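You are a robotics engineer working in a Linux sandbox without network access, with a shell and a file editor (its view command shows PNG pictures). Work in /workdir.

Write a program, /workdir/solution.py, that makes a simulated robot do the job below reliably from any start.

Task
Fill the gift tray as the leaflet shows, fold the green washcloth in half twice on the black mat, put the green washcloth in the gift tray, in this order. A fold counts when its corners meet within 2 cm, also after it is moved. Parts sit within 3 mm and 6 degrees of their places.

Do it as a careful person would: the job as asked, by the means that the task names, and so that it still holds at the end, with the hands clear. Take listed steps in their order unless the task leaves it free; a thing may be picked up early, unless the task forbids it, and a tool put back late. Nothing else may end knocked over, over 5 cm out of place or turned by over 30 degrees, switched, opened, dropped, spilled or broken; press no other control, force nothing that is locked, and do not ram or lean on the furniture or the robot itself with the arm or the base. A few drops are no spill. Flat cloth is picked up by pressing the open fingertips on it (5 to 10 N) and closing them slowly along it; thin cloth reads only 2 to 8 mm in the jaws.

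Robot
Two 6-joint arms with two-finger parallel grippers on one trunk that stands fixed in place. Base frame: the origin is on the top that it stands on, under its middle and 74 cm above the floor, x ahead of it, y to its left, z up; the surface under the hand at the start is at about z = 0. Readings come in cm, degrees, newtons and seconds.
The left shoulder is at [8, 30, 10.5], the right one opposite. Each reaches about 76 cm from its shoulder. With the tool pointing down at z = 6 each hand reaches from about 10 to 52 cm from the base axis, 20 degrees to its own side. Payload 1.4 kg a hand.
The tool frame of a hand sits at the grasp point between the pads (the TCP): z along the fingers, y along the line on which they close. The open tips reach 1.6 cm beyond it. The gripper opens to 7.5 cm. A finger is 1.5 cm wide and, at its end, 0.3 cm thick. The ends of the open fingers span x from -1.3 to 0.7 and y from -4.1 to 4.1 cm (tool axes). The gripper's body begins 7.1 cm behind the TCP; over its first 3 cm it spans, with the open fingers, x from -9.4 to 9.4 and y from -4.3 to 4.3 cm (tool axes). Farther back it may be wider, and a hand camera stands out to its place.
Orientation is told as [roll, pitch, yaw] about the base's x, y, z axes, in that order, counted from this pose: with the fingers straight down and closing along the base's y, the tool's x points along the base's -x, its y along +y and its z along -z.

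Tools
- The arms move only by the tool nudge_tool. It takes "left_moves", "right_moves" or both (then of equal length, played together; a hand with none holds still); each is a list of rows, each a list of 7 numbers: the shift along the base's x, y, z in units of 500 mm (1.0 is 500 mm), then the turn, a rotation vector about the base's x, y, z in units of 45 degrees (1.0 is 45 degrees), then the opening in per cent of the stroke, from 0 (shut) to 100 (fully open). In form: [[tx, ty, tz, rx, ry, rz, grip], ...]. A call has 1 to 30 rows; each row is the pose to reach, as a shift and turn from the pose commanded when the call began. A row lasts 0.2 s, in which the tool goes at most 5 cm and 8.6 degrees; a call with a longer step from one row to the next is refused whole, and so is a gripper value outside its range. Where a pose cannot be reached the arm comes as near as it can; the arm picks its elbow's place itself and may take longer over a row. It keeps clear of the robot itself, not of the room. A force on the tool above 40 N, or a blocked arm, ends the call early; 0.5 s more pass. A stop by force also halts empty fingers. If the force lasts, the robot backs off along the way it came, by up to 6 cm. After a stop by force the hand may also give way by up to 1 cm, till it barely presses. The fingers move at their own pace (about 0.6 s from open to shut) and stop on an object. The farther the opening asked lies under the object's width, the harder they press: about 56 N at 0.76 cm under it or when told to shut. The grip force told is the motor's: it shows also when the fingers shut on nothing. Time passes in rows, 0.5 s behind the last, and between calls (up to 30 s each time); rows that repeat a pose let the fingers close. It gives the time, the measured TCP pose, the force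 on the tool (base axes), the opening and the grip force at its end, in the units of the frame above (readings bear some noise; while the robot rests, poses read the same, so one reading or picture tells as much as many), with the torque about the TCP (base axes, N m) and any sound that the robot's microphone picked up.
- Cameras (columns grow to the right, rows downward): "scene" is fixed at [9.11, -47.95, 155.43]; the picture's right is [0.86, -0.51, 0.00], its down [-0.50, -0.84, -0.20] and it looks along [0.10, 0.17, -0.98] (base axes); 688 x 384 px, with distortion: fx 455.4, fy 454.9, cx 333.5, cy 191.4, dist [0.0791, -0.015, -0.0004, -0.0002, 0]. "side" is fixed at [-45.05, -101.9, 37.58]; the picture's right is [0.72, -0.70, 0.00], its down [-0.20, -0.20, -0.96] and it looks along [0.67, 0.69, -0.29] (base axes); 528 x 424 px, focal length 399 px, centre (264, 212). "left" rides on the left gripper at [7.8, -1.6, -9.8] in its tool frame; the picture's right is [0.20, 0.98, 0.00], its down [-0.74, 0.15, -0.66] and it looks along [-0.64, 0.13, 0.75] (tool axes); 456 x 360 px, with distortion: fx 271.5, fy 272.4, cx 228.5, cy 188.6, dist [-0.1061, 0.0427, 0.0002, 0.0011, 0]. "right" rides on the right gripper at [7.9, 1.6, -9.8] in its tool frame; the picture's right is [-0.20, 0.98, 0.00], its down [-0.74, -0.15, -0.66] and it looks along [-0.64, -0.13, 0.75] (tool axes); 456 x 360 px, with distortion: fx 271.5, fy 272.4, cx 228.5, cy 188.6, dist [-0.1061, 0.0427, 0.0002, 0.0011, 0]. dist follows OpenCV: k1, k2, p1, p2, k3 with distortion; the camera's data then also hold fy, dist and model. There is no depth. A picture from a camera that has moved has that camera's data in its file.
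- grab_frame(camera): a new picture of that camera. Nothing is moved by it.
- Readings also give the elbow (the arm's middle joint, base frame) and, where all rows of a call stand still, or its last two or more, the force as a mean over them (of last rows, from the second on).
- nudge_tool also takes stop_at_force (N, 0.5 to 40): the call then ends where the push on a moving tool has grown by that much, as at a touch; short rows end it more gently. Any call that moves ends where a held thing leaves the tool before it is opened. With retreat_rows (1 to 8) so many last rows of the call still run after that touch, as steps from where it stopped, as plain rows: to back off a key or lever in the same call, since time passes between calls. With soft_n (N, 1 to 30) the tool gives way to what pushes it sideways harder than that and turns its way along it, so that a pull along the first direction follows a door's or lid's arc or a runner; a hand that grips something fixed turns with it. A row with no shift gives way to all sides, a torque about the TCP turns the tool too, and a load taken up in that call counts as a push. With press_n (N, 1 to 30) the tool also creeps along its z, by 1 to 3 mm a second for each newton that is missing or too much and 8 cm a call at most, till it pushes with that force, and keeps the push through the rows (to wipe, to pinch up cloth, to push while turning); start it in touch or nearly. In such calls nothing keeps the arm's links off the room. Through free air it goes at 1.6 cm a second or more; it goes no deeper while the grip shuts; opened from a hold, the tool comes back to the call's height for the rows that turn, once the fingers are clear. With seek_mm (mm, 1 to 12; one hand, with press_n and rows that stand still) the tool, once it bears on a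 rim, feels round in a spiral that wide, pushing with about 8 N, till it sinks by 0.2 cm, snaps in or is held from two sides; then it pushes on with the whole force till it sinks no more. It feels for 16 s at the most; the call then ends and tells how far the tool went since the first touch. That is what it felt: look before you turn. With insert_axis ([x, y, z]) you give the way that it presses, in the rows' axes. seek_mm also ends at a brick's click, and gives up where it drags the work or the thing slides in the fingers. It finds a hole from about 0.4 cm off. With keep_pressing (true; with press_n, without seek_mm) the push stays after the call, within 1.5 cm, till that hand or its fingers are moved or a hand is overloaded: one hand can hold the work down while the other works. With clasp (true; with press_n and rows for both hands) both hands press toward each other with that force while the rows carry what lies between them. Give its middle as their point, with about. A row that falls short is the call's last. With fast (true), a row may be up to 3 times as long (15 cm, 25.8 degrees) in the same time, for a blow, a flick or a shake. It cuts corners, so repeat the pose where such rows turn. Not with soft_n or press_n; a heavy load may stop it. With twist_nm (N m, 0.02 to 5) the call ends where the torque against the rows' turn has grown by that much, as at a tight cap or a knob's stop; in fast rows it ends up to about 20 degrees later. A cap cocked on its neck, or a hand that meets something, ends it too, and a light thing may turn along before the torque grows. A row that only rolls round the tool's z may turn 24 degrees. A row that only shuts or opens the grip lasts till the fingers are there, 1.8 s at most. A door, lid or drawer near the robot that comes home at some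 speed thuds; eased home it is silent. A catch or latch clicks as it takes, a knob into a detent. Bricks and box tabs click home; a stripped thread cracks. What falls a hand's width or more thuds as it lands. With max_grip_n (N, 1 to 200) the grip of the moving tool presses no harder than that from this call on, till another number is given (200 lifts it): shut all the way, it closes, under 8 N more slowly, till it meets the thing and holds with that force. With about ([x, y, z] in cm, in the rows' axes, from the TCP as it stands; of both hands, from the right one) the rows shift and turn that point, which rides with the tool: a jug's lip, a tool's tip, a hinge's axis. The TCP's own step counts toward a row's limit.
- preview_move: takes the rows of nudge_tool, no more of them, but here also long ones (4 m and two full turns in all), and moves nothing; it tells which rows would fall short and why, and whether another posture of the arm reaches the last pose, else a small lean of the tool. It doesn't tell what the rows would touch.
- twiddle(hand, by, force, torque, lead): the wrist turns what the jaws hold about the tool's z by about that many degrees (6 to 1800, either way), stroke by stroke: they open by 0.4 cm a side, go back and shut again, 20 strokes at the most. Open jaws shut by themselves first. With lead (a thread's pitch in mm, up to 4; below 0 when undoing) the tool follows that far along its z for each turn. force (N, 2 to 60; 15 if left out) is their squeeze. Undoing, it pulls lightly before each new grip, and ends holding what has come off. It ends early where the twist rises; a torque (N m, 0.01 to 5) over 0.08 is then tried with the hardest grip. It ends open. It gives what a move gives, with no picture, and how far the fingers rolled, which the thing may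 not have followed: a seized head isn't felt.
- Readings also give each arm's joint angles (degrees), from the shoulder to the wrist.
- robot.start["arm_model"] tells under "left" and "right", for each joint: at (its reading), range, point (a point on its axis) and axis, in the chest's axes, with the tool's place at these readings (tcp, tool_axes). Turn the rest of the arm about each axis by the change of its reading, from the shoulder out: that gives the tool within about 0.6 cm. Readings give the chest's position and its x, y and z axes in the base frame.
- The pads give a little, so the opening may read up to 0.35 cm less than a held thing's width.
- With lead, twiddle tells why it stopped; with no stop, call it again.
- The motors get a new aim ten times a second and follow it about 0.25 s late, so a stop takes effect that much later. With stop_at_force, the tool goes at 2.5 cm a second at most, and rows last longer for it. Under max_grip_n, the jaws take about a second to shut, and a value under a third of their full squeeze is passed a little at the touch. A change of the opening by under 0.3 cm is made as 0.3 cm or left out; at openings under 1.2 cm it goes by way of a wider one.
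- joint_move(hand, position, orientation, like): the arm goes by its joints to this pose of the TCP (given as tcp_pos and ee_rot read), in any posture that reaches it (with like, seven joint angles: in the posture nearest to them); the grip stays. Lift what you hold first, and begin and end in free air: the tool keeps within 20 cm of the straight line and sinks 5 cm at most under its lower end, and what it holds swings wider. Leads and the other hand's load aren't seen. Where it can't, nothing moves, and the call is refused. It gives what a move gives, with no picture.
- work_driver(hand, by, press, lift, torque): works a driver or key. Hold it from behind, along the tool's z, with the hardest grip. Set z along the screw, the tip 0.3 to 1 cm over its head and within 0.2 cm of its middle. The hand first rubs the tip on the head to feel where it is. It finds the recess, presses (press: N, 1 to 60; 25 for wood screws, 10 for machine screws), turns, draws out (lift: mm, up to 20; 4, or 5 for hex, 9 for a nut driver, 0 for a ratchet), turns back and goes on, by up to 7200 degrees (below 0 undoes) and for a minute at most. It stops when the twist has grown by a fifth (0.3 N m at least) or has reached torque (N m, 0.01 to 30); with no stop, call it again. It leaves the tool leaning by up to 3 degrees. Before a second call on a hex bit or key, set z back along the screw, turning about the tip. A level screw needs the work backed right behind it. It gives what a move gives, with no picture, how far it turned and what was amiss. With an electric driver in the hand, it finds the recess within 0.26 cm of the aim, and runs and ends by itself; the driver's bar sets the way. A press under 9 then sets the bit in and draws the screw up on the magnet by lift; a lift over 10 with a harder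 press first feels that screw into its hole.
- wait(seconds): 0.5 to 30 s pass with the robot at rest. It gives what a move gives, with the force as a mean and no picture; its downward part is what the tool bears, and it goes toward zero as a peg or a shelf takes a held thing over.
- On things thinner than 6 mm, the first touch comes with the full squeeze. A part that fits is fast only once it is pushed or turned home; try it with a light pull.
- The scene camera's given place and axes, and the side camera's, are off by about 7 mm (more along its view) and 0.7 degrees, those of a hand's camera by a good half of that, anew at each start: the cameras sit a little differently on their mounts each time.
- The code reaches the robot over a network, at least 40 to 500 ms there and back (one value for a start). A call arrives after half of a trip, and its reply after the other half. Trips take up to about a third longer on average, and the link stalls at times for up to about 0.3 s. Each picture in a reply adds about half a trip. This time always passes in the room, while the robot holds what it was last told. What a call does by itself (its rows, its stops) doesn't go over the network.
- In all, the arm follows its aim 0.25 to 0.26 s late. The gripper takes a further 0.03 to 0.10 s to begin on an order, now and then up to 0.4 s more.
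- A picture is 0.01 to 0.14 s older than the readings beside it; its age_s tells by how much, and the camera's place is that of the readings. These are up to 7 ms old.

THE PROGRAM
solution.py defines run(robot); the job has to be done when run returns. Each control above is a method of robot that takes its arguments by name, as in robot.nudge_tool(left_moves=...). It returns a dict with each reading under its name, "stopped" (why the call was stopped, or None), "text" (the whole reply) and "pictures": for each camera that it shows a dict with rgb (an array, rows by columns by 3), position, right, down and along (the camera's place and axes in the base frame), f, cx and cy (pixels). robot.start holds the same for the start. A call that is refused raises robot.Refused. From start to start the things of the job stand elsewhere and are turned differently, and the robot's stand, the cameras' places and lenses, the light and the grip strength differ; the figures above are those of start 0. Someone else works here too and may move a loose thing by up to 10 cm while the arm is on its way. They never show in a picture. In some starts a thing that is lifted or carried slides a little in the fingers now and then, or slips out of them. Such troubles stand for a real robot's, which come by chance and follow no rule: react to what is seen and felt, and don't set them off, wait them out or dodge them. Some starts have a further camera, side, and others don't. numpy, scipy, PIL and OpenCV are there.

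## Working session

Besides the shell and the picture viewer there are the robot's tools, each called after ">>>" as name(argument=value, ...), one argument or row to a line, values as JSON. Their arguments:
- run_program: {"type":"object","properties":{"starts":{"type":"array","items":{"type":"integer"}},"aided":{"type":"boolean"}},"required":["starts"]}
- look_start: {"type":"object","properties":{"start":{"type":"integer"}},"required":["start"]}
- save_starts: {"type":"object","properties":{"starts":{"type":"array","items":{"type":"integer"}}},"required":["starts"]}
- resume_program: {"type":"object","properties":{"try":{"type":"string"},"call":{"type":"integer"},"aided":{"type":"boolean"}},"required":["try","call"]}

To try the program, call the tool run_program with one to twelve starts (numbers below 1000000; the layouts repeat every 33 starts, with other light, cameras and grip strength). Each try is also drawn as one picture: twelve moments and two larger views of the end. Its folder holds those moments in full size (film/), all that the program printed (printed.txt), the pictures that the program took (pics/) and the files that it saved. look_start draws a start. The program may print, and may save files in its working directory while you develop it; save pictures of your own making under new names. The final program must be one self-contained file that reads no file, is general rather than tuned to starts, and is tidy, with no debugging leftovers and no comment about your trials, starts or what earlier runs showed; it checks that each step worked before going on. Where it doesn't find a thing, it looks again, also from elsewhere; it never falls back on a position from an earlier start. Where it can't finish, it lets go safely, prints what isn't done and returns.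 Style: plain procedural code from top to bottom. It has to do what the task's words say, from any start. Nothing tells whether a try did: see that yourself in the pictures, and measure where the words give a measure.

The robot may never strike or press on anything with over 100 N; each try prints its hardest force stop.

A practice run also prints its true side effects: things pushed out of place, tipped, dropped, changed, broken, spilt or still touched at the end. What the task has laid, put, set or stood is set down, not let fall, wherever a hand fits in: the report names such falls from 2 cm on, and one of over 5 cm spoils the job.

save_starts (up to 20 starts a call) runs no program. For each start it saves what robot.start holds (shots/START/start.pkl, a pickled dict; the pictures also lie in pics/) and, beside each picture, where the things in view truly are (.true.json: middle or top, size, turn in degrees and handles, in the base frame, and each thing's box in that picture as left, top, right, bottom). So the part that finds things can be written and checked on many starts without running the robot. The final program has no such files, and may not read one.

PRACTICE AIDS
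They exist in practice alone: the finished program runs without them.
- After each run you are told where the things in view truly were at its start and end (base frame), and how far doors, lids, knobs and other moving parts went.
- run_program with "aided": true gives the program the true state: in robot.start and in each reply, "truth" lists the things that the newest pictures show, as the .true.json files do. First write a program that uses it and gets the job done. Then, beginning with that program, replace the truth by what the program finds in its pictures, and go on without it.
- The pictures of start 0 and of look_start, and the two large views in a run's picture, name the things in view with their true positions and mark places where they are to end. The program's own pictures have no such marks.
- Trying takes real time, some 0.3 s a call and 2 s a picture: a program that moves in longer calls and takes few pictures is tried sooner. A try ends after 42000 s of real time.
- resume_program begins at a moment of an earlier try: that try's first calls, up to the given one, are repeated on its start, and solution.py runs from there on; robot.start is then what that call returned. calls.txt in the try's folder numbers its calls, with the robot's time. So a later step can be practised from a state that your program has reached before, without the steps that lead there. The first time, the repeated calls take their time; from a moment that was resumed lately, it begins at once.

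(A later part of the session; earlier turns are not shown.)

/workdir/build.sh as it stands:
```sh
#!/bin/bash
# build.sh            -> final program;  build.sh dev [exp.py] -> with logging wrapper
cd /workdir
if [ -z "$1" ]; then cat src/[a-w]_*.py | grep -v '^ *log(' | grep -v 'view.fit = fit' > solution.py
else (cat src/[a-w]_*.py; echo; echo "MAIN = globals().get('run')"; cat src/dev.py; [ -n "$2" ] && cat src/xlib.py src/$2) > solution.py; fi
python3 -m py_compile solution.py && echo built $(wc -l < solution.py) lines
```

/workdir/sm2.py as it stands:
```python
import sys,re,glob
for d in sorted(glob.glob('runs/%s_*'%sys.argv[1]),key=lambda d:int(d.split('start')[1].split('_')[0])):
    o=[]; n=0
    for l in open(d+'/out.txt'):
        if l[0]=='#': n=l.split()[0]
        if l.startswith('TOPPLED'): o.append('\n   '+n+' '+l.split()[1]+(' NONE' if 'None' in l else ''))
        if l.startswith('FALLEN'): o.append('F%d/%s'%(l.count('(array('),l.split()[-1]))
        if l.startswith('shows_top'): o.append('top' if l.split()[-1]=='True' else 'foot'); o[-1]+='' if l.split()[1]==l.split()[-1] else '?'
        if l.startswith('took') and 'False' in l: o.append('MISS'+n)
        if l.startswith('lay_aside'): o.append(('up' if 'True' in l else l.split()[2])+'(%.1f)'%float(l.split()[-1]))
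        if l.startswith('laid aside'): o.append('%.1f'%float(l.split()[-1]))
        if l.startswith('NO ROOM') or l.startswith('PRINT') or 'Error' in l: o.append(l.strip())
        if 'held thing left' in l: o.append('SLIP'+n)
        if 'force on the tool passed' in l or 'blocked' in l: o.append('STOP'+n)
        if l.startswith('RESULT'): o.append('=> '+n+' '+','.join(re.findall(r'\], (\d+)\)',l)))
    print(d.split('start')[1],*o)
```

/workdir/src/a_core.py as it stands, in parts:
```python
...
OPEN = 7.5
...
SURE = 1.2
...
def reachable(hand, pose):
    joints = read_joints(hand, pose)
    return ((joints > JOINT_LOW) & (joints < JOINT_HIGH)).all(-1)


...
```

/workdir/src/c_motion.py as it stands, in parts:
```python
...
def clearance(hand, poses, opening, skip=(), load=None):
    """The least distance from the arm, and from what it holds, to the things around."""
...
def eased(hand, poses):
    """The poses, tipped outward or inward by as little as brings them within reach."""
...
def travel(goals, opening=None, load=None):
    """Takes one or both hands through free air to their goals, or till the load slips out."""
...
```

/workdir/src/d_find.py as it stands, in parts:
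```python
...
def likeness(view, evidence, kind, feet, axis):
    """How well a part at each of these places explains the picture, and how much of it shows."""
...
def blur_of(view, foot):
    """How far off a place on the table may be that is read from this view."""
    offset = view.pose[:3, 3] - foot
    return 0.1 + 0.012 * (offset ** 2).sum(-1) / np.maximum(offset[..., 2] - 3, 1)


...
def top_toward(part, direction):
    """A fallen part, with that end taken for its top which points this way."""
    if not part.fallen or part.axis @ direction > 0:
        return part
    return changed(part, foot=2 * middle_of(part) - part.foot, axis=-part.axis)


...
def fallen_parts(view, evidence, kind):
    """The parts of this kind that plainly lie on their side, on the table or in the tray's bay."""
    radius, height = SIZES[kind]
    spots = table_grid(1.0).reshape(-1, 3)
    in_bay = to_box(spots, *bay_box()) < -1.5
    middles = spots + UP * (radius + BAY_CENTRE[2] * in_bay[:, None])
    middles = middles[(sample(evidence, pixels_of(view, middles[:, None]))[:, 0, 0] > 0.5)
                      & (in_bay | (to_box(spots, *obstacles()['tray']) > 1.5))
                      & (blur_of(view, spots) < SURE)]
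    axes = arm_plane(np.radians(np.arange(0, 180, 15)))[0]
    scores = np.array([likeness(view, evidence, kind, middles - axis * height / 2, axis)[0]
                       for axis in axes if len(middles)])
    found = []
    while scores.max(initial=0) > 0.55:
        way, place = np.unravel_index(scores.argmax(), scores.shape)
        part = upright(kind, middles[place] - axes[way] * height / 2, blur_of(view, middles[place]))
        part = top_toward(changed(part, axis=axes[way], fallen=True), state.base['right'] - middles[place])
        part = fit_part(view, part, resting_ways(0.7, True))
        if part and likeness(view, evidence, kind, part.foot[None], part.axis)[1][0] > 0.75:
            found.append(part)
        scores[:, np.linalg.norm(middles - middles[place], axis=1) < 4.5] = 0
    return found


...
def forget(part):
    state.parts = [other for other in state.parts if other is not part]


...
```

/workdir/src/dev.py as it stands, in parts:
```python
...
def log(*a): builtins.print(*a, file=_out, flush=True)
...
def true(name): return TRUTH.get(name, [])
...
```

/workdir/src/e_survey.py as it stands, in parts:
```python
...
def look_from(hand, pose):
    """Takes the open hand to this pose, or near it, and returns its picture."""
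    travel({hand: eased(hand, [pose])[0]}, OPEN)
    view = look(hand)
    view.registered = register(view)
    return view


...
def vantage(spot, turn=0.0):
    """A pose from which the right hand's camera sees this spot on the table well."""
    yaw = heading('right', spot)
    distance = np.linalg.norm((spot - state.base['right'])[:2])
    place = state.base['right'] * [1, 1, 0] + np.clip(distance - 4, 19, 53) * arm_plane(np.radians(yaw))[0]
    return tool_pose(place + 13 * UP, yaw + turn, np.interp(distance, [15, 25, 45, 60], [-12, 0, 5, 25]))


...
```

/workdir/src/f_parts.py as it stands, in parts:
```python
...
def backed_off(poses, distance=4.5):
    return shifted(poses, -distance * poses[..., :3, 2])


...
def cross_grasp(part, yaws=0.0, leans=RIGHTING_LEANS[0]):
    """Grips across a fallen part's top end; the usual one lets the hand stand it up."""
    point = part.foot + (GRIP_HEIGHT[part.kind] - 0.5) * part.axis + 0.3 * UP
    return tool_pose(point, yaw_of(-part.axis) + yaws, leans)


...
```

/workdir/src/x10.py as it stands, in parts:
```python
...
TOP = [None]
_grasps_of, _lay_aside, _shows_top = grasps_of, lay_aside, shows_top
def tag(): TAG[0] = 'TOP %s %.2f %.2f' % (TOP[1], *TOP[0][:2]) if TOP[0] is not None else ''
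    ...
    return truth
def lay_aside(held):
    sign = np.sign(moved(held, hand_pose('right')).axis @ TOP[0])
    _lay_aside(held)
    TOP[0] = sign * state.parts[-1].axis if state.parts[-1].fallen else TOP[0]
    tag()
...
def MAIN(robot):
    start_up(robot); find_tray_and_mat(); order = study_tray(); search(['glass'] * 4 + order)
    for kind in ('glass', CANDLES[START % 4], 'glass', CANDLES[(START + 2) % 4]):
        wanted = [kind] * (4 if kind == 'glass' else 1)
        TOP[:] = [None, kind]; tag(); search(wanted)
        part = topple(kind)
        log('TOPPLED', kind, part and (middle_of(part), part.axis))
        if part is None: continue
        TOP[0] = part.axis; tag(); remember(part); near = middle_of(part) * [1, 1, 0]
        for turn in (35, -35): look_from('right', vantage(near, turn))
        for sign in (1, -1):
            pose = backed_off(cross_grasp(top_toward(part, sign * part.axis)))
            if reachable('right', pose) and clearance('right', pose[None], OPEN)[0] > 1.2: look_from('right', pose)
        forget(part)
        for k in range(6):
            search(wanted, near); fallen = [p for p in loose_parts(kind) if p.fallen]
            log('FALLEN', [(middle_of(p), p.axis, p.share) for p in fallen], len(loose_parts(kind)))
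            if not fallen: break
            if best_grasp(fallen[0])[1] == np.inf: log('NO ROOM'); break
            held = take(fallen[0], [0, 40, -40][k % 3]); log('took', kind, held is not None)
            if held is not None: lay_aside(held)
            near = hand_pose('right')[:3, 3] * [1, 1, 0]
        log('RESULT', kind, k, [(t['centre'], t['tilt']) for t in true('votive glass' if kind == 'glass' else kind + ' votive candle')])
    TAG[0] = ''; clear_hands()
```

```bash
cd /workdir && python3 - <<'E'
import re
p='src/d_find.py'; s=open(p).read()
s=s.replace("""                      & (blur_of(view, spots) < SURE)]""","""                      & (blur_of(view, spots) < 0.75)]""")
s=s.replace("""        if part and likeness(view, evidence, kind, part.foot[None], part.axis)[1][0] > 0.75:
""","""        if part and np.min(likeness(view, evidence, kind, part.foot[None], part.axis)) > 0.7:
""")
open(p,'w').write(s)
p='src/x10.py'; s=open(p).read()
a=s.index('_grasps_of, _lay_aside'); b=s.index('def lay_aside')
s=s[:a]+'''_grasps_of, _lay_aside, _with_true_top = grasps_of, lay_aside, with_true_top
def tag(): TAG[0] = 'TOP %s %.2f %.2f' % (TOP[1], *TOP[0][:2]) if TOP[0] is not None else ''
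def with_true_top(view, part):
    told = _with_true_top(view, part)
    log('told', 'none' if told is None else 'RIGHT' if told.axis @ TOP[0] > 0 else 'WRONG')
    return told and top_toward(told, TOP[0])
'''+s[b:]
s=s.replace('''        for turn in (35, -35): look_from('right', vantage(near, turn))
        for sign in (1, -1):
            pose = backed_off(cross_grasp(top_toward(part, sign * part.axis)))
            if reachable('right', pose) and clearance('right', pose[None], OPEN)[0] > 1.2: look_from('right', pose)
        forget(part)
''','''        travel({'right': eased('right', [vantage(near)])[0]}, OPEN)
        forget(part)
''')
s=s.replace('''        log('RESULT', kind, k, [(t['centre'], t['tilt']) for t in true('votive glass' if kind == 'glass' else kind + ' votive candle')])
''','''        now = true('votive glass' if kind == 'glass' else kind + ' votive candle')
        log('RESULT', kind, k, [(t['centre'], t['tilt']) for t in now])
        if any(t['tilt'] > 20 for t in now): break
''')
open(p,'w').write(s)
p='sm2.py'; s=open(p).read()
s=s.replace("""        if l.startswith('shows_top'): o.append('top' if l.split()[-1]=='True' else 'foot'); o[-1]+='' if l.split()[1]==l.split()[-1] else '?'
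""","""        if l.startswith('uneven'): o.append('u'+l.split()[2]+'@'+l.split()[-1])
        if l.startswith('told'): o.append(l.split()[1])
        if l.startswith('inspected None'): o.append('NOFIT'+n)
""")
open(p,'w').write(s)
E
./build.sh dev x10.py; cat t45.py | head -50; cat t15.py; cat off.py
```

```text
built 2096 lines
# kinematic dry run of the recovery planning
from t15 import *
import off
rng=np.random.default_rng(0); cnt={}; H=[None]; G=[None]
off.hand_pose=lambda h:H[0]; off.follow=lambda *a,**k:None; off.settle=lambda *a,**k:None; off.holds=lambda h:True; off.lower=lambda d:0; off.let_go_of=lambda h:None
def tr(goals,opening=None,load=None): H[0]=shifted(goals['right'],-4*UP)
off.travel=tr; off.log=lambda *a: G.__setitem__(0,a[-1]) if a[0]=='lay_aside' else None
for s in range(0,33,2):
    for k in range(6):
        setup(s); kind=['glass','blue'][k%2]; state.parts=[p for p in state.parts if rng.random()<.7]; r,h=SIZES[kind]
        while 1:
            spot=on_tray([rng.uniform(-30,30),-16.5-abs(rng.normal(0,10)),0]); a=arm_plane(rng.uniform(0,6.28))[0]
            p=changed(upright(kind,spot+r*UP-a*h/2,0),axis=a,fallen=True)
            if beside_tray(spot,-9,-42) and all(apart(p,q)>6 for q in state.parts) and min(to_box(part_hull(p),*b).min() for b in obstacles().values())>0 and np.linalg.norm((spot-state.base['right'])[:2])>10: break
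        state.parts.append(p); o=[]
        for _ in range(4):
            g,c=best_grasp(p)
            if c==np.inf: o.append('inf'); break
            held=moved(p,np.linalg.inv(g)); held.top_known=True; forget(p); H[0]=g; lay_aside(held); p=state.parts[-1]
            o.append(('T' if c>TIGHT else '')+('ends' if by_its_ends(held) else 'up' if not p.fallen else 'across')+('!' if G[0]>0 else ''))
            if not p.fallen: break
        t=' '.join(o); cnt[t]=cnt.get(t,0)+1
        if 'inf' in t or 'T' in t or '!' in t or len(o)>2: print(s,kind,spot,a,t,flush=True)
print(cnt)
from off import *
L=pickle.load(open('layouts.pkl','rb'))
def setup(s):
    fake(start(s)); dy=30*(s%33 in(13,19,24)); state.estimate[SLOT['tray']]=[28.8,-32+dy,0]; state.estimate[SLOT['mat']]=[29.8,1.5+dy,0]
    state.leaflet=flat_pose([47.6,-25+dy,0])@small_pose([0,0,0,0,-LEAFLET_SLOPE,0])
    state.parts=[SimpleNamespace(kind=k,foot=np.array([x,y,0.]),axis=UP,loose=True,blur=0,fallen=False) for k,x,y in L[s]]
if __name__=='__main__':
  for s in range(33):
    setup(s); o=[]; t=time.time()
    try:
      for kinds in (['glass']*4,list(CANDLES)):
        for r,kind in enumerate(kinds):
          for _ in range(6):
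            p=next_to_move(kind); g,c=best_grasp(p); room=room_at(g[None],p,('tray',)*in_tray(p.foot))[0]; forget(p); held=moved(p,np.linalg.inv(g)); lean=np.degrees(np.arccos(-held.axis[2]))
            spot=RECESSES[r]*[1,1,0]+UP*SEAT_HEIGHT[kind]; rm=room_at(holding_poses(held,on_tray(spot),np.array([0,10,-10,20,-20])),held,('tray',))
            tag=f"{p.kind[:2]}{lean:.0f}"+(f"!{room:.1f}" if room<1.2 else '')
            if p.kind!=kind or lean>18 or rm.max()<.1:
                def _sd(held,spot,rim,yaw):
                    state.parts.append(SimpleNamespace(**{**vars(p),'foot':on_tray(spot)})); return room_at(holding_poses(held,on_tray(spot),np.array([yaw])),state.parts[-1],('tray',))[0]
                park.__globals__["set_down"]=_sd; o.append(tag+('B' if p.kind!=kind else 'P' if lean>18 else 'R')+str(park(held) or '')); continue
            o.append(tag+('' if rm[0]>.4 else '[%.1f/%.1f]'%(rm[0],rm.max()))); p.foot=on_tray(spot); p.loose=False; state.parts.append(p); break
    except GiveUp as e: o.append(str(e))
    print(s,*o,'%.0fs'%(time.time()-t))
# offline helpers: loads the sources into one namespace
import glob,pickle,sys,time
from mont import montage,lab,start
for f in sorted(glob.glob('/workdir/src/[a-z]_*.py')): exec(compile(open(f).read(),f,'exec'))
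np.set_printoptions(precision=2,suppress=True,linewidth=200)
def fake(st): start_up(SimpleNamespace(start=st))
def draw(view,outl=(),scale=1,hid=True):
    im=np.clip(view.rgb[...,::-1],0,255).astype(np.uint8).copy()
    if hid:
        c,_=cv2.findContours(view.hidden,cv2.RETR_LIST,cv2.CHAIN_APPROX_NONE); cv2.drawContours(im,c,-1,(255,0,255),1)
    im=cv2.resize(im,None,fx=scale,fy=scale,interpolation=cv2.INTER_CUBIC)
    for P in outl:
        for a in (pixels_of(view,P)+.5)*scale-.5:
            if abs(a).max()<5000: cv2.circle(im,(int(a[0]*16),int(a[1]*16)),14,(0,255,255),-1,cv2.LINE_AA,4)
    return im
def fixtures(view):
    T,M=flat_pose(known('tray')),flat_pose(known('mat'))
    return [placed(T,tray_outline(apply(np.linalg.inv(T),view.pose[:3,3])))[:,0],placed(M,box_edge(MAT_SIZE,apply(np.linalg.inv(M),view.pose[:3,3]),BRIGHTER))[:,0]]
```

>>> run_program(
  starts=[44,45,47,48,49,50,51,53,54,57],
  aided=true,
)

```text
start 44: the program ran to its end; ended at 479 s after 207 calls; force stops 0; side effects: none; picture: runs/017_start44/film.png
truly, at the start (base frame, cm): votive glass middle [45.0, -70.2, 1.8], turned -4.0 degrees; pink votive candle middle [39.4, -58.7, 3.4], turned -59.0 degrees; votive glass middle [5.5, -47.8, 1.8], turned -130.0 degrees; cream votive candle middle [37.5, -51.3, 3.4], turned 83.0 degrees; votive glass middle [15.1, -52.8, 1.8], turned -149.0 degrees; purple votive candle middle [30.7, -61.0, 3.4], turned 167.0 degrees; votive glass middle [28.1, -71.2, 1.8], turned -75.0 degrees; blue votive candle middle [11.9, -64.5, 3.4], turned 26.0 degrees; green washcloth middle [30.2, 0.7, 0.6], its own corners [[14.9, 14.6, 0.6], [16.2, -13.5, 0.6], [44.6, -12.7, 0.6], [43.3, 15.4, 0.6]], 100% lying open; black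 mat top [29.8, 1.5, 0.3], turned -90.0 degrees; gift tray top [28.8, -28.4, 0.6], turned -90.0 degrees; probe thermometer middle [9.4, -80.0, 0.9], turned 0.0 degrees; jar lid middle [12.2, -88.8, 8.4], turned -150.0 degrees; candle jar middle [12.2, -88.8, 4.5], turned -150.0 degrees; gift tray middle [28.8, -32.0, 1.4], turned -90.0 degrees; copper tray middle [9.5, -89.5, 0.7], turned -88.0 degrees
truly, at the end (base frame, cm): votive glass middle [45.0, -70.2, 1.8], turned -4.0 degrees; pink votive candle middle [39.4, -58.7, 3.4], turned -59.0 degrees; votive glass middle [5.5, -47.8, 1.8], turned -130.0 degrees; cream votive candle middle [14.1, -52.0, 3.4], turned 42.0 degrees; votive glass middle [4.0, -61.9, 1.8], turned -74.0 degrees; purple votive candle middle [30.7, -61.0, 3.4], turned 167.0 degrees; votive glass middle [29.4, -52.1, 1.8], turned 24.0 degrees; blue votive candle middle [14.9, -62.1, 3.4], turned -167.0 degrees; green washcloth middle [30.2, 0.7, 0.6], its own corners [[14.9, 14.6, 0.6], [16.2, -13.5, 0.6], [44.6, -12.7, 0.6], [43.3, 15.4, 0.6]], 100% lying open; black mat top [29.8, 1.5, 0.3], turned -90.0 degrees; gift tray top [28.8, -28.4, 0.6], turned -90.0 degrees; probe thermometer middle [9.4, -80.0, 0.9], turned 0.0 degrees; jar lid middle [12.2, -88.8, 8.4], turned -150.0 degrees; candle jar middle [12.2, -88.8, 4.5], turned -150.0 degrees; gift tray middle [28.8, -32.0, 1.4], turned -90.0 degrees; copper tray middle [9.5, -89.5, 0.7], turned -88.0 degrees
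truly, parts that move: hold button slides from 0 (shut) to 1 (open) mm: -0 at the start, -0 to -0 on the way, -0 at the end; unit button slides from 0 (shut) to 1 (open) mm: -0 at the start, -0 to -0 on the way, -0 at the end; power button slides from 0 (shut) to 1 (open) mm: -0 at the start, -0 to -0 on the way, -0 at the end

start 45: the program ran to its end; ended at 445 s after 203 calls; force stops 0; side effects: none; picture: runs/017_start45/film.png
truly, at the start (base frame, cm): votive glass middle [33.2, -68.7, 1.8], turned 73.0 degrees; pink votive candle middle [35.1, -57.0, 3.4], turned 92.0 degrees; votive glass middle [9.2, -55.7, 1.8], turned -161.0 degrees; cream votive candle middle [10.8, -66.2, 3.4], turned -68.0 degrees; votive glass middle [52.0, -59.1, 1.8], turned -170.0 degrees; purple votive candle middle [57.1, -51.0, 3.4], turned -74.0 degrees; votive glass middle [43.8, -52.1, 1.8], turned 131.0 degrees; blue votive candle middle [18.9, -55.1, 3.4], turned 35.0 degrees; green washcloth middle [29.9, 1.4, 0.6], its own corners [[14.9, 15.6, 0.6], [15.6, -12.5, 0.6], [44.0, -12.3, 0.6], [43.3, 15.8, 0.6]], 100% lying open; black mat top [29.8, 1.5, 0.3], turned -90.0 degrees; gift tray top [28.8, -28.4, 0.6], turned -90.0 degrees; probe thermometer middle [9.4, -80.0, 0.9], turned 0.0 degrees; jar lid middle [12.2, -88.8, 8.4], turned -150.0 degrees; candle jar middle [12.2, -88.8, 4.5], turned -150.0 degrees; copper tray middle [9.5, -89.5, 0.7], turned -88.0 degrees; plastic beaker middle [4.9, -90.0, 3.5], turned -58.0 degrees
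truly, at the end (base frame, cm): votive glass middle [34.2, -66.7, 1.8], turned 152.0 degrees; pink votive candle middle [33.0, -57.3, 3.4], turned 161.0 degrees; votive glass middle [8.6, -51.7, 1.8], turned -161.0 degrees; cream votive candle middle [10.8, -66.2, 3.4], turned -68.0 degrees; votive glass middle [52.0, -59.1, 1.8], turned -170.0 degrees; purple votive candle middle [3.1, -61.6, 3.4], turned -92.0 degrees; votive glass middle [43.8, -52.1, 1.8], turned 131.0 degrees; blue votive candle middle [18.9, -55.1, 3.4], turned 35.0 degrees; green washcloth middle [29.9, 1.4, 0.6], its own corners [[14.9, 15.6, 0.6], [15.6, -12.5, 0.6], [44.0, -12.3, 0.6], [43.3, 15.8, 0.6]], 100% lying open; black mat top [29.8, 1.5, 0.3], turned -90.0 degrees; gift tray top [28.8, -28.4, 0.6], turned -90.0 degrees; probe thermometer middle [9.4, -80.0, 0.9], turned 0.0 degrees; jar lid middle [12.2, -88.8, 8.4], turned -150.0 degrees; candle jar middle [12.2, -88.8, 4.5], turned -150.0 degrees; copper tray middle [9.5, -89.5, 0.7], turned -88.0 degrees; gift tray middle [28.8, -32.0, 1.4], turned -90.0 degrees
truly, parts that move: unit button slides from 0 (shut) to 1 (open) mm: -0 at the start, -0 to -0 on the way, -0 at the end; hold button slides from 0 (shut) to 1 (open) mm: -0 at the start, -0 to -0 on the way, -0 at the end; power button slides from 0 (shut) to 1 (open) mm: -0 at the start, -0 to -0 on the way, -0 at the end

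start 47: the program ran to its end; ended at 316 s after 139 calls; force stops 0; side effects: none; picture: runs/017_start47/film.png
truly, at the start (base frame, cm): votive glass middle [27.6, -71.9, 1.8], turned -5.0 degrees; pink votive candle middle [13.2, -56.8, 3.4], turned -3.0 degrees; votive glass middle [20.9, -61.3, 1.8], turned 79.0 degrees; cream votive candle middle [55.8, -54.8, 3.4], turned -159.0 degrees; votive glass middle [22.1, -52.6, 1.8], turned 134.0 degrees; purple votive candle middle [40.2, -62.1, 3.4], turned -21.0 degrees; votive glass middle [30.7, -54.0, 1.8], turned 100.0 degrees; blue votive candle middle [39.3, -53.4, 3.4], turned 31.0 degrees; green washcloth middle [29.9, 1.4, 0.6], its own corners [[14.9, 15.6, 0.6], [15.6, -12.5, 0.6], [44.0, -12.3, 0.6], [43.3, 15.8, 0.6]], 100% lying open; black mat top [29.8, 1.5, 0.3], turned -90.0 degrees; gift tray top [28.8, -28.4, 0.6], turned -90.0 degrees; probe thermometer middle [9.4, -80.0, 0.9], turned 0.0 degrees; jar lid middle [12.2, -88.8, 8.4], turned -150.0 degrees; candle jar middle [12.2, -88.8, 4.5], turned -150.0 degrees; gift tray middle [28.8, -32.0, 1.4], turned -90.0 degrees; copper tray middle [9.5, -89.5, 0.7], turned -88.0 degrees
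truly, at the end (base frame, cm): votive glass middle [8.8, -67.0, 1.8], turned -21.0 degrees; pink votive candle middle [2.8, -52.0, 3.4], turned 104.0 degrees; votive glass middle [20.9, -61.3, 1.8], turned 79.0 degrees; cream votive candle middle [55.8, -54.8, 3.4], turned -159.0 degrees; votive glass middle [22.1, -52.6, 1.8], turned 134.0 degrees; purple votive candle middle [48.4, -61.4, 3.4], turned -4.0 degrees; votive glass middle [30.7, -54.0, 1.8], turned 100.0 degrees; blue votive candle middle [39.3, -53.4, 3.4], turned 31.0 degrees; green washcloth middle [29.9, 1.4, 0.6], its own corners [[14.9, 15.6, 0.6], [15.6, -12.5, 0.6], [44.0, -12.3, 0.6], [43.3, 15.8, 0.6]], 100% lying open; black mat top [29.8, 1.5, 0.3], turned -90.0 degrees; gift tray top [28.8, -28.4, 0.6], turned -90.0 degrees; gift tray middle [28.8, -32.0, 1.4], turned -90.0 degrees; waxed wick middle [72.0, -60.7, 6.5], turned 90.0 degrees; waxed wick middle [72.0, -55.9, 6.5], turned 90.0 degrees; waxed wick middle [72.0, -65.5, 6.5], turned 90.0 degrees; waxed wick middle [72.0, -70.3, 6.5], turned 90.0 degrees
truly, parts that move: unit button slides from 0 (shut) to 1 (open) mm: -0 at the start, -0 to -0 on the way, -0 at the end; hold button slides from 0 (shut) to 1 (open) mm: -0 at the start, -0 to -0 on the way, -0 at the end; power button slides from 0 (shut) to 1 (open) mm: -0 at the start, -0 to -0 on the way, -0 at the end
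EXC robot))
         ~~~~^^^^^^^^^^^^
  File "solution.py", line 2079, in MAIN
    part = topple(kind)
  File "solution.py", line 2059, in topple
    held = take(parts[0], 0) if best_grasp(parts[0])[1] < 5 else None
                                           ~~~~~^^^
IndexError: list index out of range

start 48: the program ran to its end; ended at 302 s after 144 calls; force stops 0; side effects: none; picture: runs/017_start48/film.png
truly, at the start (base frame, cm): votive glass middle [5.2, -51.2, 1.8], turned -110.0 degrees; pink votive candle middle [14.6, -66.6, 3.4], turned -71.0 degrees; votive glass middle [25.5, -71.1, 1.8], turned -21.0 degrees; cream votive candle middle [26.3, -60.2, 3.4], turned -26.0 degrees; votive glass middle [31.2, -52.8, 1.8], turned -174.0 degrees; purple votive candle middle [35.2, -70.6, 3.4], turned 126.0 degrees; votive glass middle [48.1, -53.2, 1.8], turned 24.0 degrees; blue votive candle middle [4.1, -43.0, 3.4], turned -138.0 degrees; green washcloth middle [29.9, 1.4, 0.6], its own corners [[14.9, 15.6, 0.6], [15.6, -12.5, 0.6], [44.0, -12.3, 0.6], [43.3, 15.8, 0.6]], 100% lying open; black mat top [29.8, 1.5, 0.3], turned -90.0 degrees; gift tray top [28.8, -28.4, 0.6], turned -90.0 degrees; gift tray middle [28.8, -32.0, 1.4], turned -90.0 degrees; leaflet middle [56.7, -25.0, 13.3], turned -90.0 degrees; candle lid middle [72.8, -39.0, 8.2], turned 110.0 degrees; finished candle middle [72.8, -39.0, 4.3], turned 110.0 degrees; waxed wick middle [72.0, -55.9, 6.5], turned 90.0 degrees
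truly, at the end (base frame, cm): votive glass middle [8.9, -51.7, 1.8], turned 153.0 degrees; pink votive candle middle [14.4, -75.8, 3.4], turned -75.0 degrees; votive glass middle [25.5, -71.1, 1.8], turned -21.0 degrees; cream votive candle middle [23.1, -57.3, 3.4], turned 77.0 degrees; votive glass middle [31.2, -52.8, 1.8], turned -174.0 degrees; purple votive candle middle [35.2, -70.6, 3.4], turned 126.0 degrees; votive glass middle [48.1, -53.2, 1.8], turned 24.0 degrees; blue votive candle middle [7.6, -66.7, 3.4], turned 153.0 degrees; green washcloth middle [29.9, 1.4, 0.6], its own corners [[14.9, 15.6, 0.6], [15.6, -12.5, 0.6], [44.0, -12.3, 0.6], [43.3, 15.8, 0.6]], 100% lying open; black mat top [29.8, 1.5, 0.3], turned -90.0 degrees; gift tray top [28.8, -28.4, 0.6], turned -90.0 degrees; gift tray middle [28.8, -32.0, 1.4], turned -90.0 degrees; leaflet middle [56.8, -25.0, 13.3], turned -90.0 degrees; candle lid middle [72.8, -39.0, 8.2], turned 110.0 degrees; finished candle middle [72.8, -39.0, 4.3], turned 110.0 degrees; waxed wick middle [72.0, -55.9, 6.5], turned 90.0 degrees
truly, parts that move: unit button slides from 0 (shut) to 1 (open) mm: -0 at the start, -0 to -0 on the way, -0 at the end; hold button slides from 0 (shut) to 1 (open) mm: -0 at the start, -0 to -0 on the way, -0 at the end; power button slides from 0 (shut) to 1 (open) mm: -0 at the start, -0 to -0 on the way, -0 at the end

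start 49: the program ran to its end; ended at 370 s after 178 calls; force stops 0; side effects: none; picture: runs/017_start49/film.png
truly, at the start (base frame, cm): votive glass middle [9.9, -68.8, 1.8], turned -145.0 degrees; pink votive candle middle [39.4, -61.2, 3.4], turned 155.0 degrees; votive glass middle [59.3, -62.5, 1.8], turned 94.0 degrees; cream votive candle middle [31.2, -67.2, 3.4], turned 0.0 degrees; votive glass middle [35.0, -52.3, 1.8], turned 35.0 degrees; purple votive candle middle [31.7, -60.4, 3.4], turned 140.0 degrees; votive glass middle [60.5, -54.0, 1.8], turned 159.0 degrees; blue votive candle middle [9.9, -42.6, 3.4], turned 119.0 degrees; green washcloth middle [29.9, 1.4, 0.6], its own corners [[14.9, 15.6, 0.6], [15.6, -12.5, 0.6], [44.0, -12.3, 0.6], [43.3, 15.8, 0.6]], 100% lying open; black mat top [29.8, 1.5, 0.3], turned -90.0 degrees; gift tray top [28.8, -28.4, 0.6], turned -90.0 degrees; probe thermometer middle [9.4, -80.0, 0.9], turned 0.0 degrees; jar lid middle [12.2, -88.8, 8.4], turned -150.0 degrees; candle jar middle [12.2, -88.8, 4.5], turned -150.0 degrees; copper tray middle [9.5, -89.5, 0.7], turned -88.0 degrees; plastic beaker middle [4.9, -90.0, 3.5], turned -58.0 degrees
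truly, at the end (base frame, cm): votive glass middle [3.8, -51.6, 1.8], turned -103.0 degrees; pink votive candle middle [15.4, -51.7, 3.4], turned 29.0 degrees; votive glass middle [19.2, -62.1, 1.8], turned -17.0 degrees; cream votive candle middle [31.2, -67.2, 3.4], turned 0.0 degrees; votive glass middle [35.0, -52.3, 1.8], turned 35.0 degrees; purple votive candle middle [8.6, -62.1, 3.4], turned -152.0 degrees; votive glass middle [60.5, -54.0, 1.8], turned 159.0 degrees; blue votive candle middle [9.9, -42.6, 3.4], turned 119.0 degrees; green washcloth middle [29.9, 1.4, 0.6], its own corners [[14.9, 15.6, 0.6], [15.6, -12.5, 0.6], [44.0, -12.3, 0.6], [43.3, 15.8, 0.6]], 100% lying open; black mat top [29.8, 1.5, 0.3], turned -90.0 degrees; gift tray top [28.8, -28.4, 0.6], turned -90.0 degrees; probe thermometer middle [9.4, -80.0, 0.9], turned 0.0 degrees; jar lid middle [12.2, -88.8, 8.4], turned -150.0 degrees; candle jar middle [12.2, -88.8, 4.5], turned -150.0 degrees; copper tray middle [9.5, -89.5, 0.7], turned -88.0 degrees; gift tray middle [28.8, -32.0, 1.4], turned -90.0 degrees
truly, parts that move: unit button slides from 0 (shut) to 1 (open) mm: -0 at the start, -0 to -0 on the way, -0 at the end; hold button slides from 0 (shut) to 1 (open) mm: -0 at the start, -0 to -0 on the way, -0 at the end; power button slides from 0 (shut) to 1 (open) mm: -0 at the start, -0 to -0 on the way, -0 at the end

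start 50: the program ran to its end; ended at 477 s after 209 calls; force stops 0; side effects: none; picture: runs/017_start50/film.png
truly, at the start (base frame, cm): votive glass middle [8.9, -50.4, 1.8], turned 89.0 degrees; pink votive candle middle [45.3, -65.8, 3.4], turned -150.0 degrees; votive glass middle [24.3, -59.0, 1.8], turned 54.0 degrees; cream votive candle middle [2.9, -67.0, 3.4], turned -32.0 degrees; votive glass middle [35.5, -61.1, 1.8], turned 42.0 degrees; purple votive candle middle [34.1, -52.9, 3.4], turned -52.0 degrees; votive glass middle [50.6, -56.5, 1.8], turned 45.0 degrees; blue votive candle middle [22.1, -68.5, 3.4], turned -178.0 degrees; green washcloth middle [29.9, 1.4, 0.6], its own corners [[14.9, 15.6, 0.6], [15.6, -12.5, 0.6], [44.0, -12.3, 0.6], [43.3, 15.8, 0.6]], 100% lying open; black mat top [29.8, 1.5, 0.3], turned -90.0 degrees; gift tray top [28.8, -28.4, 0.6], turned -90.0 degrees; probe thermometer middle [9.4, -80.0, 0.9], turned 0.0 degrees; jar lid middle [12.2, -88.8, 8.4], turned -150.0 degrees; candle jar middle [12.2, -88.8, 4.5], turned -150.0 degrees; copper tray middle [9.5, -89.5, 0.7], turned -88.0 degrees; plastic beaker middle [4.9, -90.0, 3.5], turned -58.0 degrees
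truly, at the end (base frame, cm): votive glass middle [8.9, -50.4, 1.8], turned 89.0 degrees; pink votive candle middle [45.3, -65.8, 3.4], turned -150.0 degrees; votive glass middle [24.3, -59.0, 1.8], turned 54.0 degrees; cream votive candle middle [5.2, -67.0, 3.4], turned -63.0 degrees; votive glass middle [35.5, -61.1, 1.8], turned 42.0 degrees; purple votive candle middle [26.4, -50.5, 3.4], turned -51.0 degrees; votive glass middle [3.8, -56.7, 1.8], turned 147.0 degrees; blue votive candle middle [27.9, -67.4, 3.4], turned -78.0 degrees; green washcloth middle [29.9, 1.4, 0.6], its own corners [[14.9, 15.6, 0.6], [15.6, -12.5, 0.6], [44.0, -12.3, 0.6], [43.3, 15.8, 0.6]], 100% lying open; black mat top [29.8, 1.5, 0.3], turned -90.0 degrees; gift tray top [28.8, -28.4, 0.6], turned -90.0 degrees; probe thermometer middle [9.4, -80.0, 0.9], turned 0.0 degrees; jar lid middle [12.2, -88.8, 8.4], turned -150.0 degrees; candle jar middle [12.2, -88.8, 4.5], turned -150.0 degrees; copper tray middle [9.5, -89.5, 0.7], turned -88.0 degrees; gift tray middle [28.8, -32.0, 1.4], turned -90.0 degrees
truly, parts that move: unit button slides from 0 (shut) to 1 (open) mm: -0 at the start, -0 to -0 on the way, -0 at the end; hold button slides from 0 (shut) to 1 (open) mm: -0 at the start, -0 to -0 on the way, -0 at the end; power button slides from 0 (shut) to 1 (open) mm: -0 at the start, -0 to -0 on the way, -0 at the end

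start 51: the program ran to its end; ended at 455 s after 206 calls; force stops 0; side effects: none; picture: runs/017_start51/film.png
truly, at the start (base frame, cm): votive glass middle [47.1, -56.2, 1.8], turned -99.0 degrees; pink votive candle middle [32.6, -68.6, 3.4], turned 132.0 degrees; votive glass middle [25.3, -57.5, 1.8], turned 62.0 degrees; cream votive candle middle [4.3, -61.6, 3.4], turned -149.0 degrees; votive glass middle [44.0, -72.8, 1.8], turned -12.0 degrees; purple votive candle middle [37.5, -60.1, 3.4], turned 118.0 degrees; votive glass middle [18.5, -66.0, 1.8], turned 51.0 degrees; blue votive candle middle [14.5, -55.2, 3.4], turned 77.0 degrees; green washcloth middle [29.9, 1.4, 0.6], its own corners [[14.9, 15.6, 0.6], [15.6, -12.5, 0.6], [44.0, -12.3, 0.6], [43.3, 15.8, 0.6]], 100% lying open; black mat top [29.8, 1.5, 0.3], turned -90.0 degrees; gift tray top [28.8, -28.4, 0.6], turned -90.0 degrees; probe thermometer middle [9.4, -80.0, 0.9], turned 0.0 degrees; jar lid middle [12.2, -88.8, 8.4], turned -150.0 degrees; candle jar middle [12.2, -88.8, 4.5], turned -150.0 degrees; plastic beaker middle [4.9, -90.0, 3.5], turned -58.0 degrees; copper tray middle [9.5, -89.5, 0.7], turned -88.0 degrees
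truly, at the end (base frame, cm): votive glass middle [47.4, -57.2, 1.8], turned -102.0 degrees; pink votive candle middle [27.8, -67.3, 3.4], turned -169.0 degrees; votive glass middle [18.9, -62.3, 1.8], turned -37.0 degrees; cream votive candle middle [4.3, -61.6, 3.4], turned -149.0 degrees; votive glass middle [44.0, -72.8, 1.8], turned -12.0 degrees; purple votive candle middle [37.8, -53.0, 3.4], turned -152.0 degrees; votive glass middle [3.7, -52.1, 1.8], turned 135.0 degrees; blue votive candle middle [14.5, -55.2, 3.4], turned 77.0 degrees; green washcloth middle [29.9, 1.4, 0.6], its own corners [[14.9, 15.6, 0.6], [15.6, -12.5, 0.6], [44.0, -12.3, 0.6], [43.3, 15.8, 0.6]], 100% lying open; black mat top [29.8, 1.5, 0.3], turned -90.0 degrees; gift tray top [28.8, -28.4, 0.6], turned -90.0 degrees; probe thermometer middle [9.4, -80.0, 0.9], turned 0.0 degrees; unit button middle [0.8, -79.5, 1.8], slid to -0.0 (shut 0.0, open 0.1); jar lid middle [12.2, -88.8, 8.4], turned -150.0 degrees; candle jar middle [12.2, -88.8, 4.5], turned -150.0 degrees; plastic beaker middle [4.9, -90.0, 3.5], turned -58.0 degrees
truly, parts that move: unit button slides from 0 (shut) to 1 (open) mm: -0 at the start, -0 to -0 on the way, -0 at the end; hold button slides from 0 (shut) to 1 (open) mm: -0 at the start, -0 to -0 on the way, -0 at the end; power button slides from 0 (shut) to 1 (open) mm: -0 at the start, -0 to -0 on the way, -0 at the end

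start 53: the program ran to its end; ended at 353 s after 168 calls; force stops 0; side effects: none; picture: runs/017_start53/film.png
truly, at the start (base frame, cm): votive glass middle [16.1, -67.0, 1.8], turned 87.0 degrees; pink votive candle middle [17.5, -58.4, 3.4], turned -101.0 degrees; votive glass middle [26.3, -57.7, 1.8], turned -62.0 degrees; cream votive candle middle [11.7, -40.8, 3.4], turned 97.0 degrees; votive glass middle [37.1, -54.2, 1.8], turned -99.0 degrees; purple votive candle middle [32.3, -68.5, 3.4], turned 59.0 degrees; votive glass middle [43.7, -64.8, 1.8], turned -66.0 degrees; blue votive candle middle [54.0, -55.5, 3.4], turned -113.0 degrees; green washcloth middle [29.9, 1.4, 0.6], its own corners [[14.9, 15.6, 0.6], [15.6, -12.5, 0.6], [44.0, -12.3, 0.6], [43.3, 15.8, 0.6]], 100% lying open; black mat top [29.8, 1.5, 0.3], turned -90.0 degrees; gift tray top [28.8, -28.4, 0.6], turned -90.0 degrees; probe thermometer middle [9.4, -80.0, 0.9], turned 0.0 degrees; gift tray middle [28.8, -32.0, 1.4], turned -90.0 degrees; jar lid middle [12.2, -88.8, 8.4], turned -150.0 degrees; candle jar middle [12.2, -88.8, 4.5], turned -150.0 degrees; plastic beaker middle [4.9, -90.0, 3.5], turned -58.0 degrees
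truly, at the end (base frame, cm): votive glass middle [16.1, -67.0, 1.8], turned 87.0 degrees; pink votive candle middle [17.4, -58.0, 3.4], turned -102.0 degrees; votive glass middle [26.3, -57.7, 1.8], turned -62.0 degrees; cream votive candle middle [11.7, -40.8, 3.4], turned 97.0 degrees; votive glass middle [37.1, -54.2, 1.8], turned -99.0 degrees; purple votive candle middle [33.0, -67.3, 3.4], turned 153.0 degrees; votive glass middle [4.1, -61.8, 1.8], turned 61.0 degrees; blue votive candle middle [54.0, -55.5, 3.4], turned -113.0 degrees; green washcloth middle [29.9, 1.4, 0.6], its own corners [[14.9, 15.6, 0.6], [15.6, -12.5, 0.6], [44.0, -12.3, 0.6], [43.3, 15.8, 0.6]], 100% lying open; black mat top [29.8, 1.5, 0.3], turned -90.0 degrees; gift tray top [28.8, -28.4, 0.6], turned -90.0 degrees; probe thermometer middle [9.4, -80.0, 0.9], turned 0.0 degrees; gift tray middle [28.8, -32.0, 1.4], turned -90.0 degrees; jar lid middle [12.2, -88.8, 8.4], turned -150.0 degrees; candle jar middle [12.2, -88.8, 4.5], turned -150.0 degrees; plastic beaker middle [4.9, -90.0, 3.5], turned -58.0 degrees
truly, parts that move: unit button slides from 0 (shut) to 1 (open) mm: -0 at the start, -0 to -0 on the way, -0 at the end; hold button slides from 0 (shut) to 1 (open) mm: -0 at the start, -0 to -0 on the way, -0 at the end; power button slides from 0 (shut) to 1 (open) mm: -0 at the start, -0 to -0 on the way, -0 at the end

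start 54: the program ran to its end; ended at 376 s after 165 calls; force stops 0; side effects: none; picture: runs/017_start54/film.png
truly, at the start (base frame, cm): votive glass middle [25.8, -53.8, 1.8], turned 122.0 degrees; pink votive candle middle [13.2, -52.1, 3.4], turned -4.0 degrees; votive glass middle [0.0, -56.9, 1.8], turned -127.0 degrees; cream votive candle middle [10.6, -71.2, 3.4], turned -54.0 degrees; votive glass middle [20.6, -69.5, 1.8], turned -76.0 degrees; purple votive candle middle [50.7, -55.3, 3.4], turned -120.0 degrees; votive glass middle [15.5, -60.7, 1.8], turned -93.0 degrees; blue votive candle middle [47.5, -68.8, 3.4], turned -4.0 degrees; green washcloth middle [29.9, 1.4, 0.6], its own corners [[14.9, 15.6, 0.6], [15.6, -12.5, 0.6], [44.0, -12.3, 0.6], [43.3, 15.8, 0.6]], 100% lying open; black mat top [29.8, 1.5, 0.3], turned -90.0 degrees; gift tray top [28.8, -28.4, 0.6], turned -90.0 degrees; gift tray middle [28.8, -32.0, 1.4], turned -90.0 degrees; leaflet middle [56.7, -25.0, 13.3], turned -90.0 degrees; candle lid middle [72.8, -39.0, 8.2], turned 110.0 degrees; finished candle middle [72.8, -39.0, 4.3], turned 110.0 degrees; waxed wick middle [72.0, -55.9, 6.5], turned 90.0 degrees
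truly, at the end (base frame, cm): votive glass middle [28.7, -61.9, 1.8], turned 147.0 degrees; pink votive candle middle [13.2, -52.1, 3.4], turned -4.0 degrees; votive glass middle [-5.7, -59.1, 1.8], turned -124.0 degrees; cream votive candle middle [3.8, -51.7, 3.4], turned -51.0 degrees; votive glass middle [20.6, -69.5, 1.8], turned -76.0 degrees; purple votive candle middle [50.7, -55.3, 3.4], turned -120.0 degrees; votive glass middle [13.9, -61.8, 1.8], turned -96.0 degrees; blue votive candle middle [43.0, -57.8, 3.4], turned 67.0 degrees; green washcloth middle [29.9, 1.4, 0.6], its own corners [[14.9, 15.6, 0.6], [15.6, -12.5, 0.6], [44.0, -12.3, 0.6], [43.3, 15.8, 0.6]], 100% lying open; black mat top [29.8, 1.5, 0.3], turned -90.0 degrees; gift tray top [28.8, -28.4, 0.6], turned -90.0 degrees; gift tray middle [28.8, -32.0, 1.4], turned -90.0 degrees; leaflet middle [56.7, -25.0, 13.3], turned -90.0 degrees; candle lid middle [72.8, -39.0, 8.2], turned 110.0 degrees; finished candle middle [72.8, -39.0, 4.3], turned 110.0 degrees; waxed wick middle [72.0, -55.9, 6.5], turned 90.0 degrees
truly, parts that move: unit button slides from 0 (shut) to 1 (open) mm: -0 at the start, -0 to -0 on the way, -0 at the end; hold button slides from 0 (shut) to 1 (open) mm: -0 at the start, -0 to -0 on the way, -0 at the end; power button slides from 0 (shut) to 1 (open) mm: -0 at the start, -0 to -0 on the way, -0 at the end

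start 57: the program ran to its end; ended at 88 s after 46 calls; force stops 0; side effects: none; picture: runs/017_start57/film.png
truly, at the start (base frame, cm): votive glass middle [41.0, -30.2, 1.8], turned -65.0 degrees; pink votive candle middle [24.4, -38.7, 3.4], turned -125.0 degrees; votive glass middle [58.9, -28.3, 1.8], turned 29.0 degrees; cream votive candle middle [9.3, -12.8, 3.4], turned 41.0 degrees; votive glass middle [33.8, -42.2, 1.8], turned 137.0 degrees; purple votive candle middle [50.1, -20.2, 3.4], turned 82.0 degrees; votive glass middle [41.8, -22.2, 1.8], turned 89.0 degrees; blue votive candle middle [26.7, -23.9, 3.4], turned -41.0 degrees; green washcloth middle [30.2, 30.5, 0.6], its own corners [[15.0, 44.4, 0.6], [16.2, 16.3, 0.6], [44.5, 17.1, 0.6], [43.4, 45.2, 0.6]], 100% lying open; black mat top [29.8, 31.5, 0.3], turned -90.0 degrees; gift tray top [28.8, 1.6, 0.6], turned -90.0 degrees; gift tray middle [28.8, -2.0, 1.4], turned -90.0 degrees; leaflet middle [56.7, 5.0, 13.3], turned -90.0 degrees; waxed wick middle [72.0, -30.7, 6.5], turned 90.0 degrees; waxed wick middle [72.0, -25.9, 6.5], turned 90.0 degrees; waxed wick middle [72.0, -35.5, 6.5], turned 90.0 degrees
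truly, at the end (base frame, cm): votive glass middle [41.0, -30.2, 1.8], turned -65.0 degrees; pink votive candle middle [24.4, -38.7, 3.4], turned -125.0 degrees; votive glass middle [58.9, -28.3, 1.8], turned 29.0 degrees; cream votive candle middle [9.3, -12.8, 3.4], turned 41.0 degrees; votive glass middle [15.8, -25.4, 2.5], turned -138.0 degrees; purple votive candle middle [50.1, -20.2, 3.4], turned 82.0 degrees; votive glass middle [41.8, -22.2, 1.8], turned 89.0 degrees; blue votive candle middle [26.7, -23.9, 3.4], turned -41.0 degrees; green washcloth middle [30.2, 30.5, 0.6], its own corners [[15.0, 44.4, 0.6], [16.2, 16.3, 0.6], [44.5, 17.1, 0.6], [43.4, 45.2, 0.6]], 100% lying open; black mat top [29.8, 31.5, 0.3], turned -90.0 degrees; gift tray top [28.8, 1.6, 0.6], turned -90.0 degrees; gift tray middle [28.8, -2.0, 1.4], turned -90.0 degrees; leaflet middle [56.7, 5.0, 13.3], turned -90.0 degrees; waxed wick middle [72.0, -30.7, 6.5], turned 90.0 degrees; waxed wick middle [72.0, -25.9, 6.5], turned 90.0 degrees; waxed wick middle [72.0, -35.5, 6.5], turned 90.0 degrees
truly, parts that move: power button slides from 0 (shut) to 1 (open) mm: -0 at the start, -0 to -0 on the way, -0 at the end; unit button slides from 0 (shut) to 1 (open) mm: -0 at the start, -0 to -0 on the way, -0 at the end; hold button slides from 0 (shut) to 1 (open) mm: -0 at the start, -0 to -0 on the way, -0 at the end
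```

```bash
cd /workdir; python3 sm2.py 017
```

```text
44 
   #37 glass F1/4 u0.104@0.70 RIGHT across(-1.5) 0.3 F1/4 u1.020@0.66 RIGHT up(-1.7) 0.6 F0/4 => #75 0,0,0,0 
   #87 blue F1/1 u0.462@0.70 RIGHT up(-1.6) 0.4 F0/1 => #104 0 
   #116 glass F1/4 u0.773@0.68 RIGHT ends(-0.9) 0.3 F1/4 u1.116@0.67 RIGHT up(-0.4) 0.2 F0/4 => #145 0,0,0,0 
   #157 cream F1/1 u0.249@0.69 RIGHT across(-0.1) 0.6 F1/1 u0.257@0.66 RIGHT across(-0.9) 0.5 F1/1 u0.238@0.66 RIGHT up(0.3) 0.8 F0/1 => #205 0
45 
   #37 glass F1/4 u1.288@0.69 RIGHT up(-3.0) 0.4 F0/4 => #54 0,0,0,0 
   #70 purple F1/1 u0.048@0.69 RIGHT across(-0.5) 0.6 F1/1 u0.414@0.64 RIGHT up(-2.0) 0.3 F0/1 => #104 0 
   #116 glass F1/4 u0.196@0.69 RIGHT across(-2.1) 0.3 F1/4 u2.098@0.65 RIGHT up(-2.8) 0.8 F0/4 => #157 0,0,0,0 
   #169 pink F1/1 u0.257@0.67 RIGHT SLIP#178 ends(-1.8) 0.1 F1/1 u0.286@0.64 RIGHT up(-1.3) 0.5 F0/1 => #201 0
47 
   #36 glass F1/4 u0.114@0.70 RIGHT across(-2.6) 0.2 F1/4 u2.305@0.69 RIGHT up(-3.0) 0.1 F0/4 => #66 0,0,0,0 
   #77 pink F1/1 u0.051@0.70 RIGHT across(-3.2) 0.1 F1/1 u0.340@0.68 RIGHT up(-3.0) 0.2 F0/1 => #108 0 
   #120 glass F1/4 u0.698@0.69 RIGHT up(-2.5) 0.3 F0/4 => #137 0,0,0,0 IndexError: list index out of range
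48 
   #35 glass F1/4 u1.429@0.72 RIGHT up(-2.9) 0.2 F0/4 => #55 0,0,0,0 
   #66 blue F1/1 u0.581@0.71 RIGHT up(-2.8) 0.4 F0/1 => #82 0 
   #93 glass F1/4 u0.946@0.76 RIGHT up(-1.7) 0.3 F0/4 => #111 0,0,0,0 
   #125 cream F1/1 u0.144@0.69 RIGHT up(-1.8) 0.7 F0/1 => #142 0
49 
   #40 glass F1/4 u0.794@0.71 RIGHT up(-3.1) 0.3 F0/4 => #57 0,0,0,0 
   #69 purple F1/1 u0.471@0.70 RIGHT across(-3.2) 0.4 F1/1 u0.519@0.68 RIGHT up(-3.0) 0.5 F0/1 => #100 0 
   #112 glass F1/4 u0.219@0.72 RIGHT up(-2.2) 1.0 F0/4 => #133 0,0,0,0 
   #145 pink F1/1 u0.265@0.69 RIGHT ends(-0.6) 0.2 F1/1 u0.369@0.67 RIGHT up(-0.5) 0.6 F0/1 => #176 0
50 
   #37 glass F1/4 u2.373@0.72 RIGHT across(-0.8) 0.2 F1/4 u0.891@0.67 RIGHT up(-1.5) 0.2 F0/4 => #69 0,0,0,0 
   #82 cream F1/1 u0.369@0.69 RIGHT across(-1.7) 0.1 F1/1 u0.178@0.66 RIGHT up(-2.3) 0.3 F0/1 => #112 0 
   #123 glass F1/4 u0.161@0.71 RIGHT across(-1.0) 0.2 F1/4 u0.908@0.68 RIGHT up(-1.3) 0.1 F0/4 => #160 0,0,0,0 
   #172 blue F1/1 u0.016@0.69 RIGHT ends(-0.3) 0.3 F1/1 u0.501@0.69 RIGHT up(-1.3) 0.4 F0/1 => #207 0
51 
   #26 glass F1/4 u2.169@0.74 RIGHT across(-2.2) 0.2 F1/4 u0.778@0.69 RIGHT up(-2.3) -0.1 F0/4 => #57 0,0,0,0 
   #69 pink F1/1 u0.658@0.69 WRONG across(-0.5) 0.5 F1/1 u0.284@0.67 RIGHT up(-2.3) 0.3 F0/1 => #103 0 
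   #115 glass F1/4 u0.894@0.72 RIGHT across(-1.4) -0.1 F1/4 u0.799@0.69 RIGHT up(-0.7) -0.3 F0/4 => #145 0,0,0,0 
   #157 purple F1/1 u0.467@0.69 RIGHT across(-0.7) SLIP#168 F1/1 u0.504@0.68 RIGHT across(-0.7) 0.3 F1/1 u0.627@0.67 RIGHT up(-1.3) -0.0 F0/1 => #204 0
53 
   #43 glass F1/4 u0.106@0.71 RIGHT across(-3.1) 0.5 F1/4 u0.753@0.71 RIGHT up(-3.1) 0.3 F0/4 => #73 0,0,0,0 
   #85 purple F1/1 u0.608@0.71 RIGHT up(-1.8) 0.8 F0/1 => #103 0 
   #116 glass F1/4 u0.120@0.74 RIGHT across(-3.2) 0.2 F1/4 u1.920@0.70 RIGHT up(-3.0) 0.4 F0/4 => #157 0,0,0,0 SLIP#163 
   #166 pink NONE
54 
   #38 glass F1/4 u1.766@0.69 RIGHT up(-2.3) 0.4 F0/4 => #57 0,0,0,0 
   #69 cream F1/1 u0.155@0.69 RIGHT up(-1.2) 0.8 F0/1 => #85 0 
   #97 glass F1/4 u1.095@0.69 RIGHT up(-2.3) 0.9 F0/4 => #120 0,0,0,0 
   #133 blue F1/1 u0.070@0.69 RIGHT across(-0.5) 0.2 F1/1 u0.666@0.66 RIGHT up(-0.8) 0.7 F0/1 => #163 0
57 
   #37 glass F0/4 => #44 0,0,90,0
```

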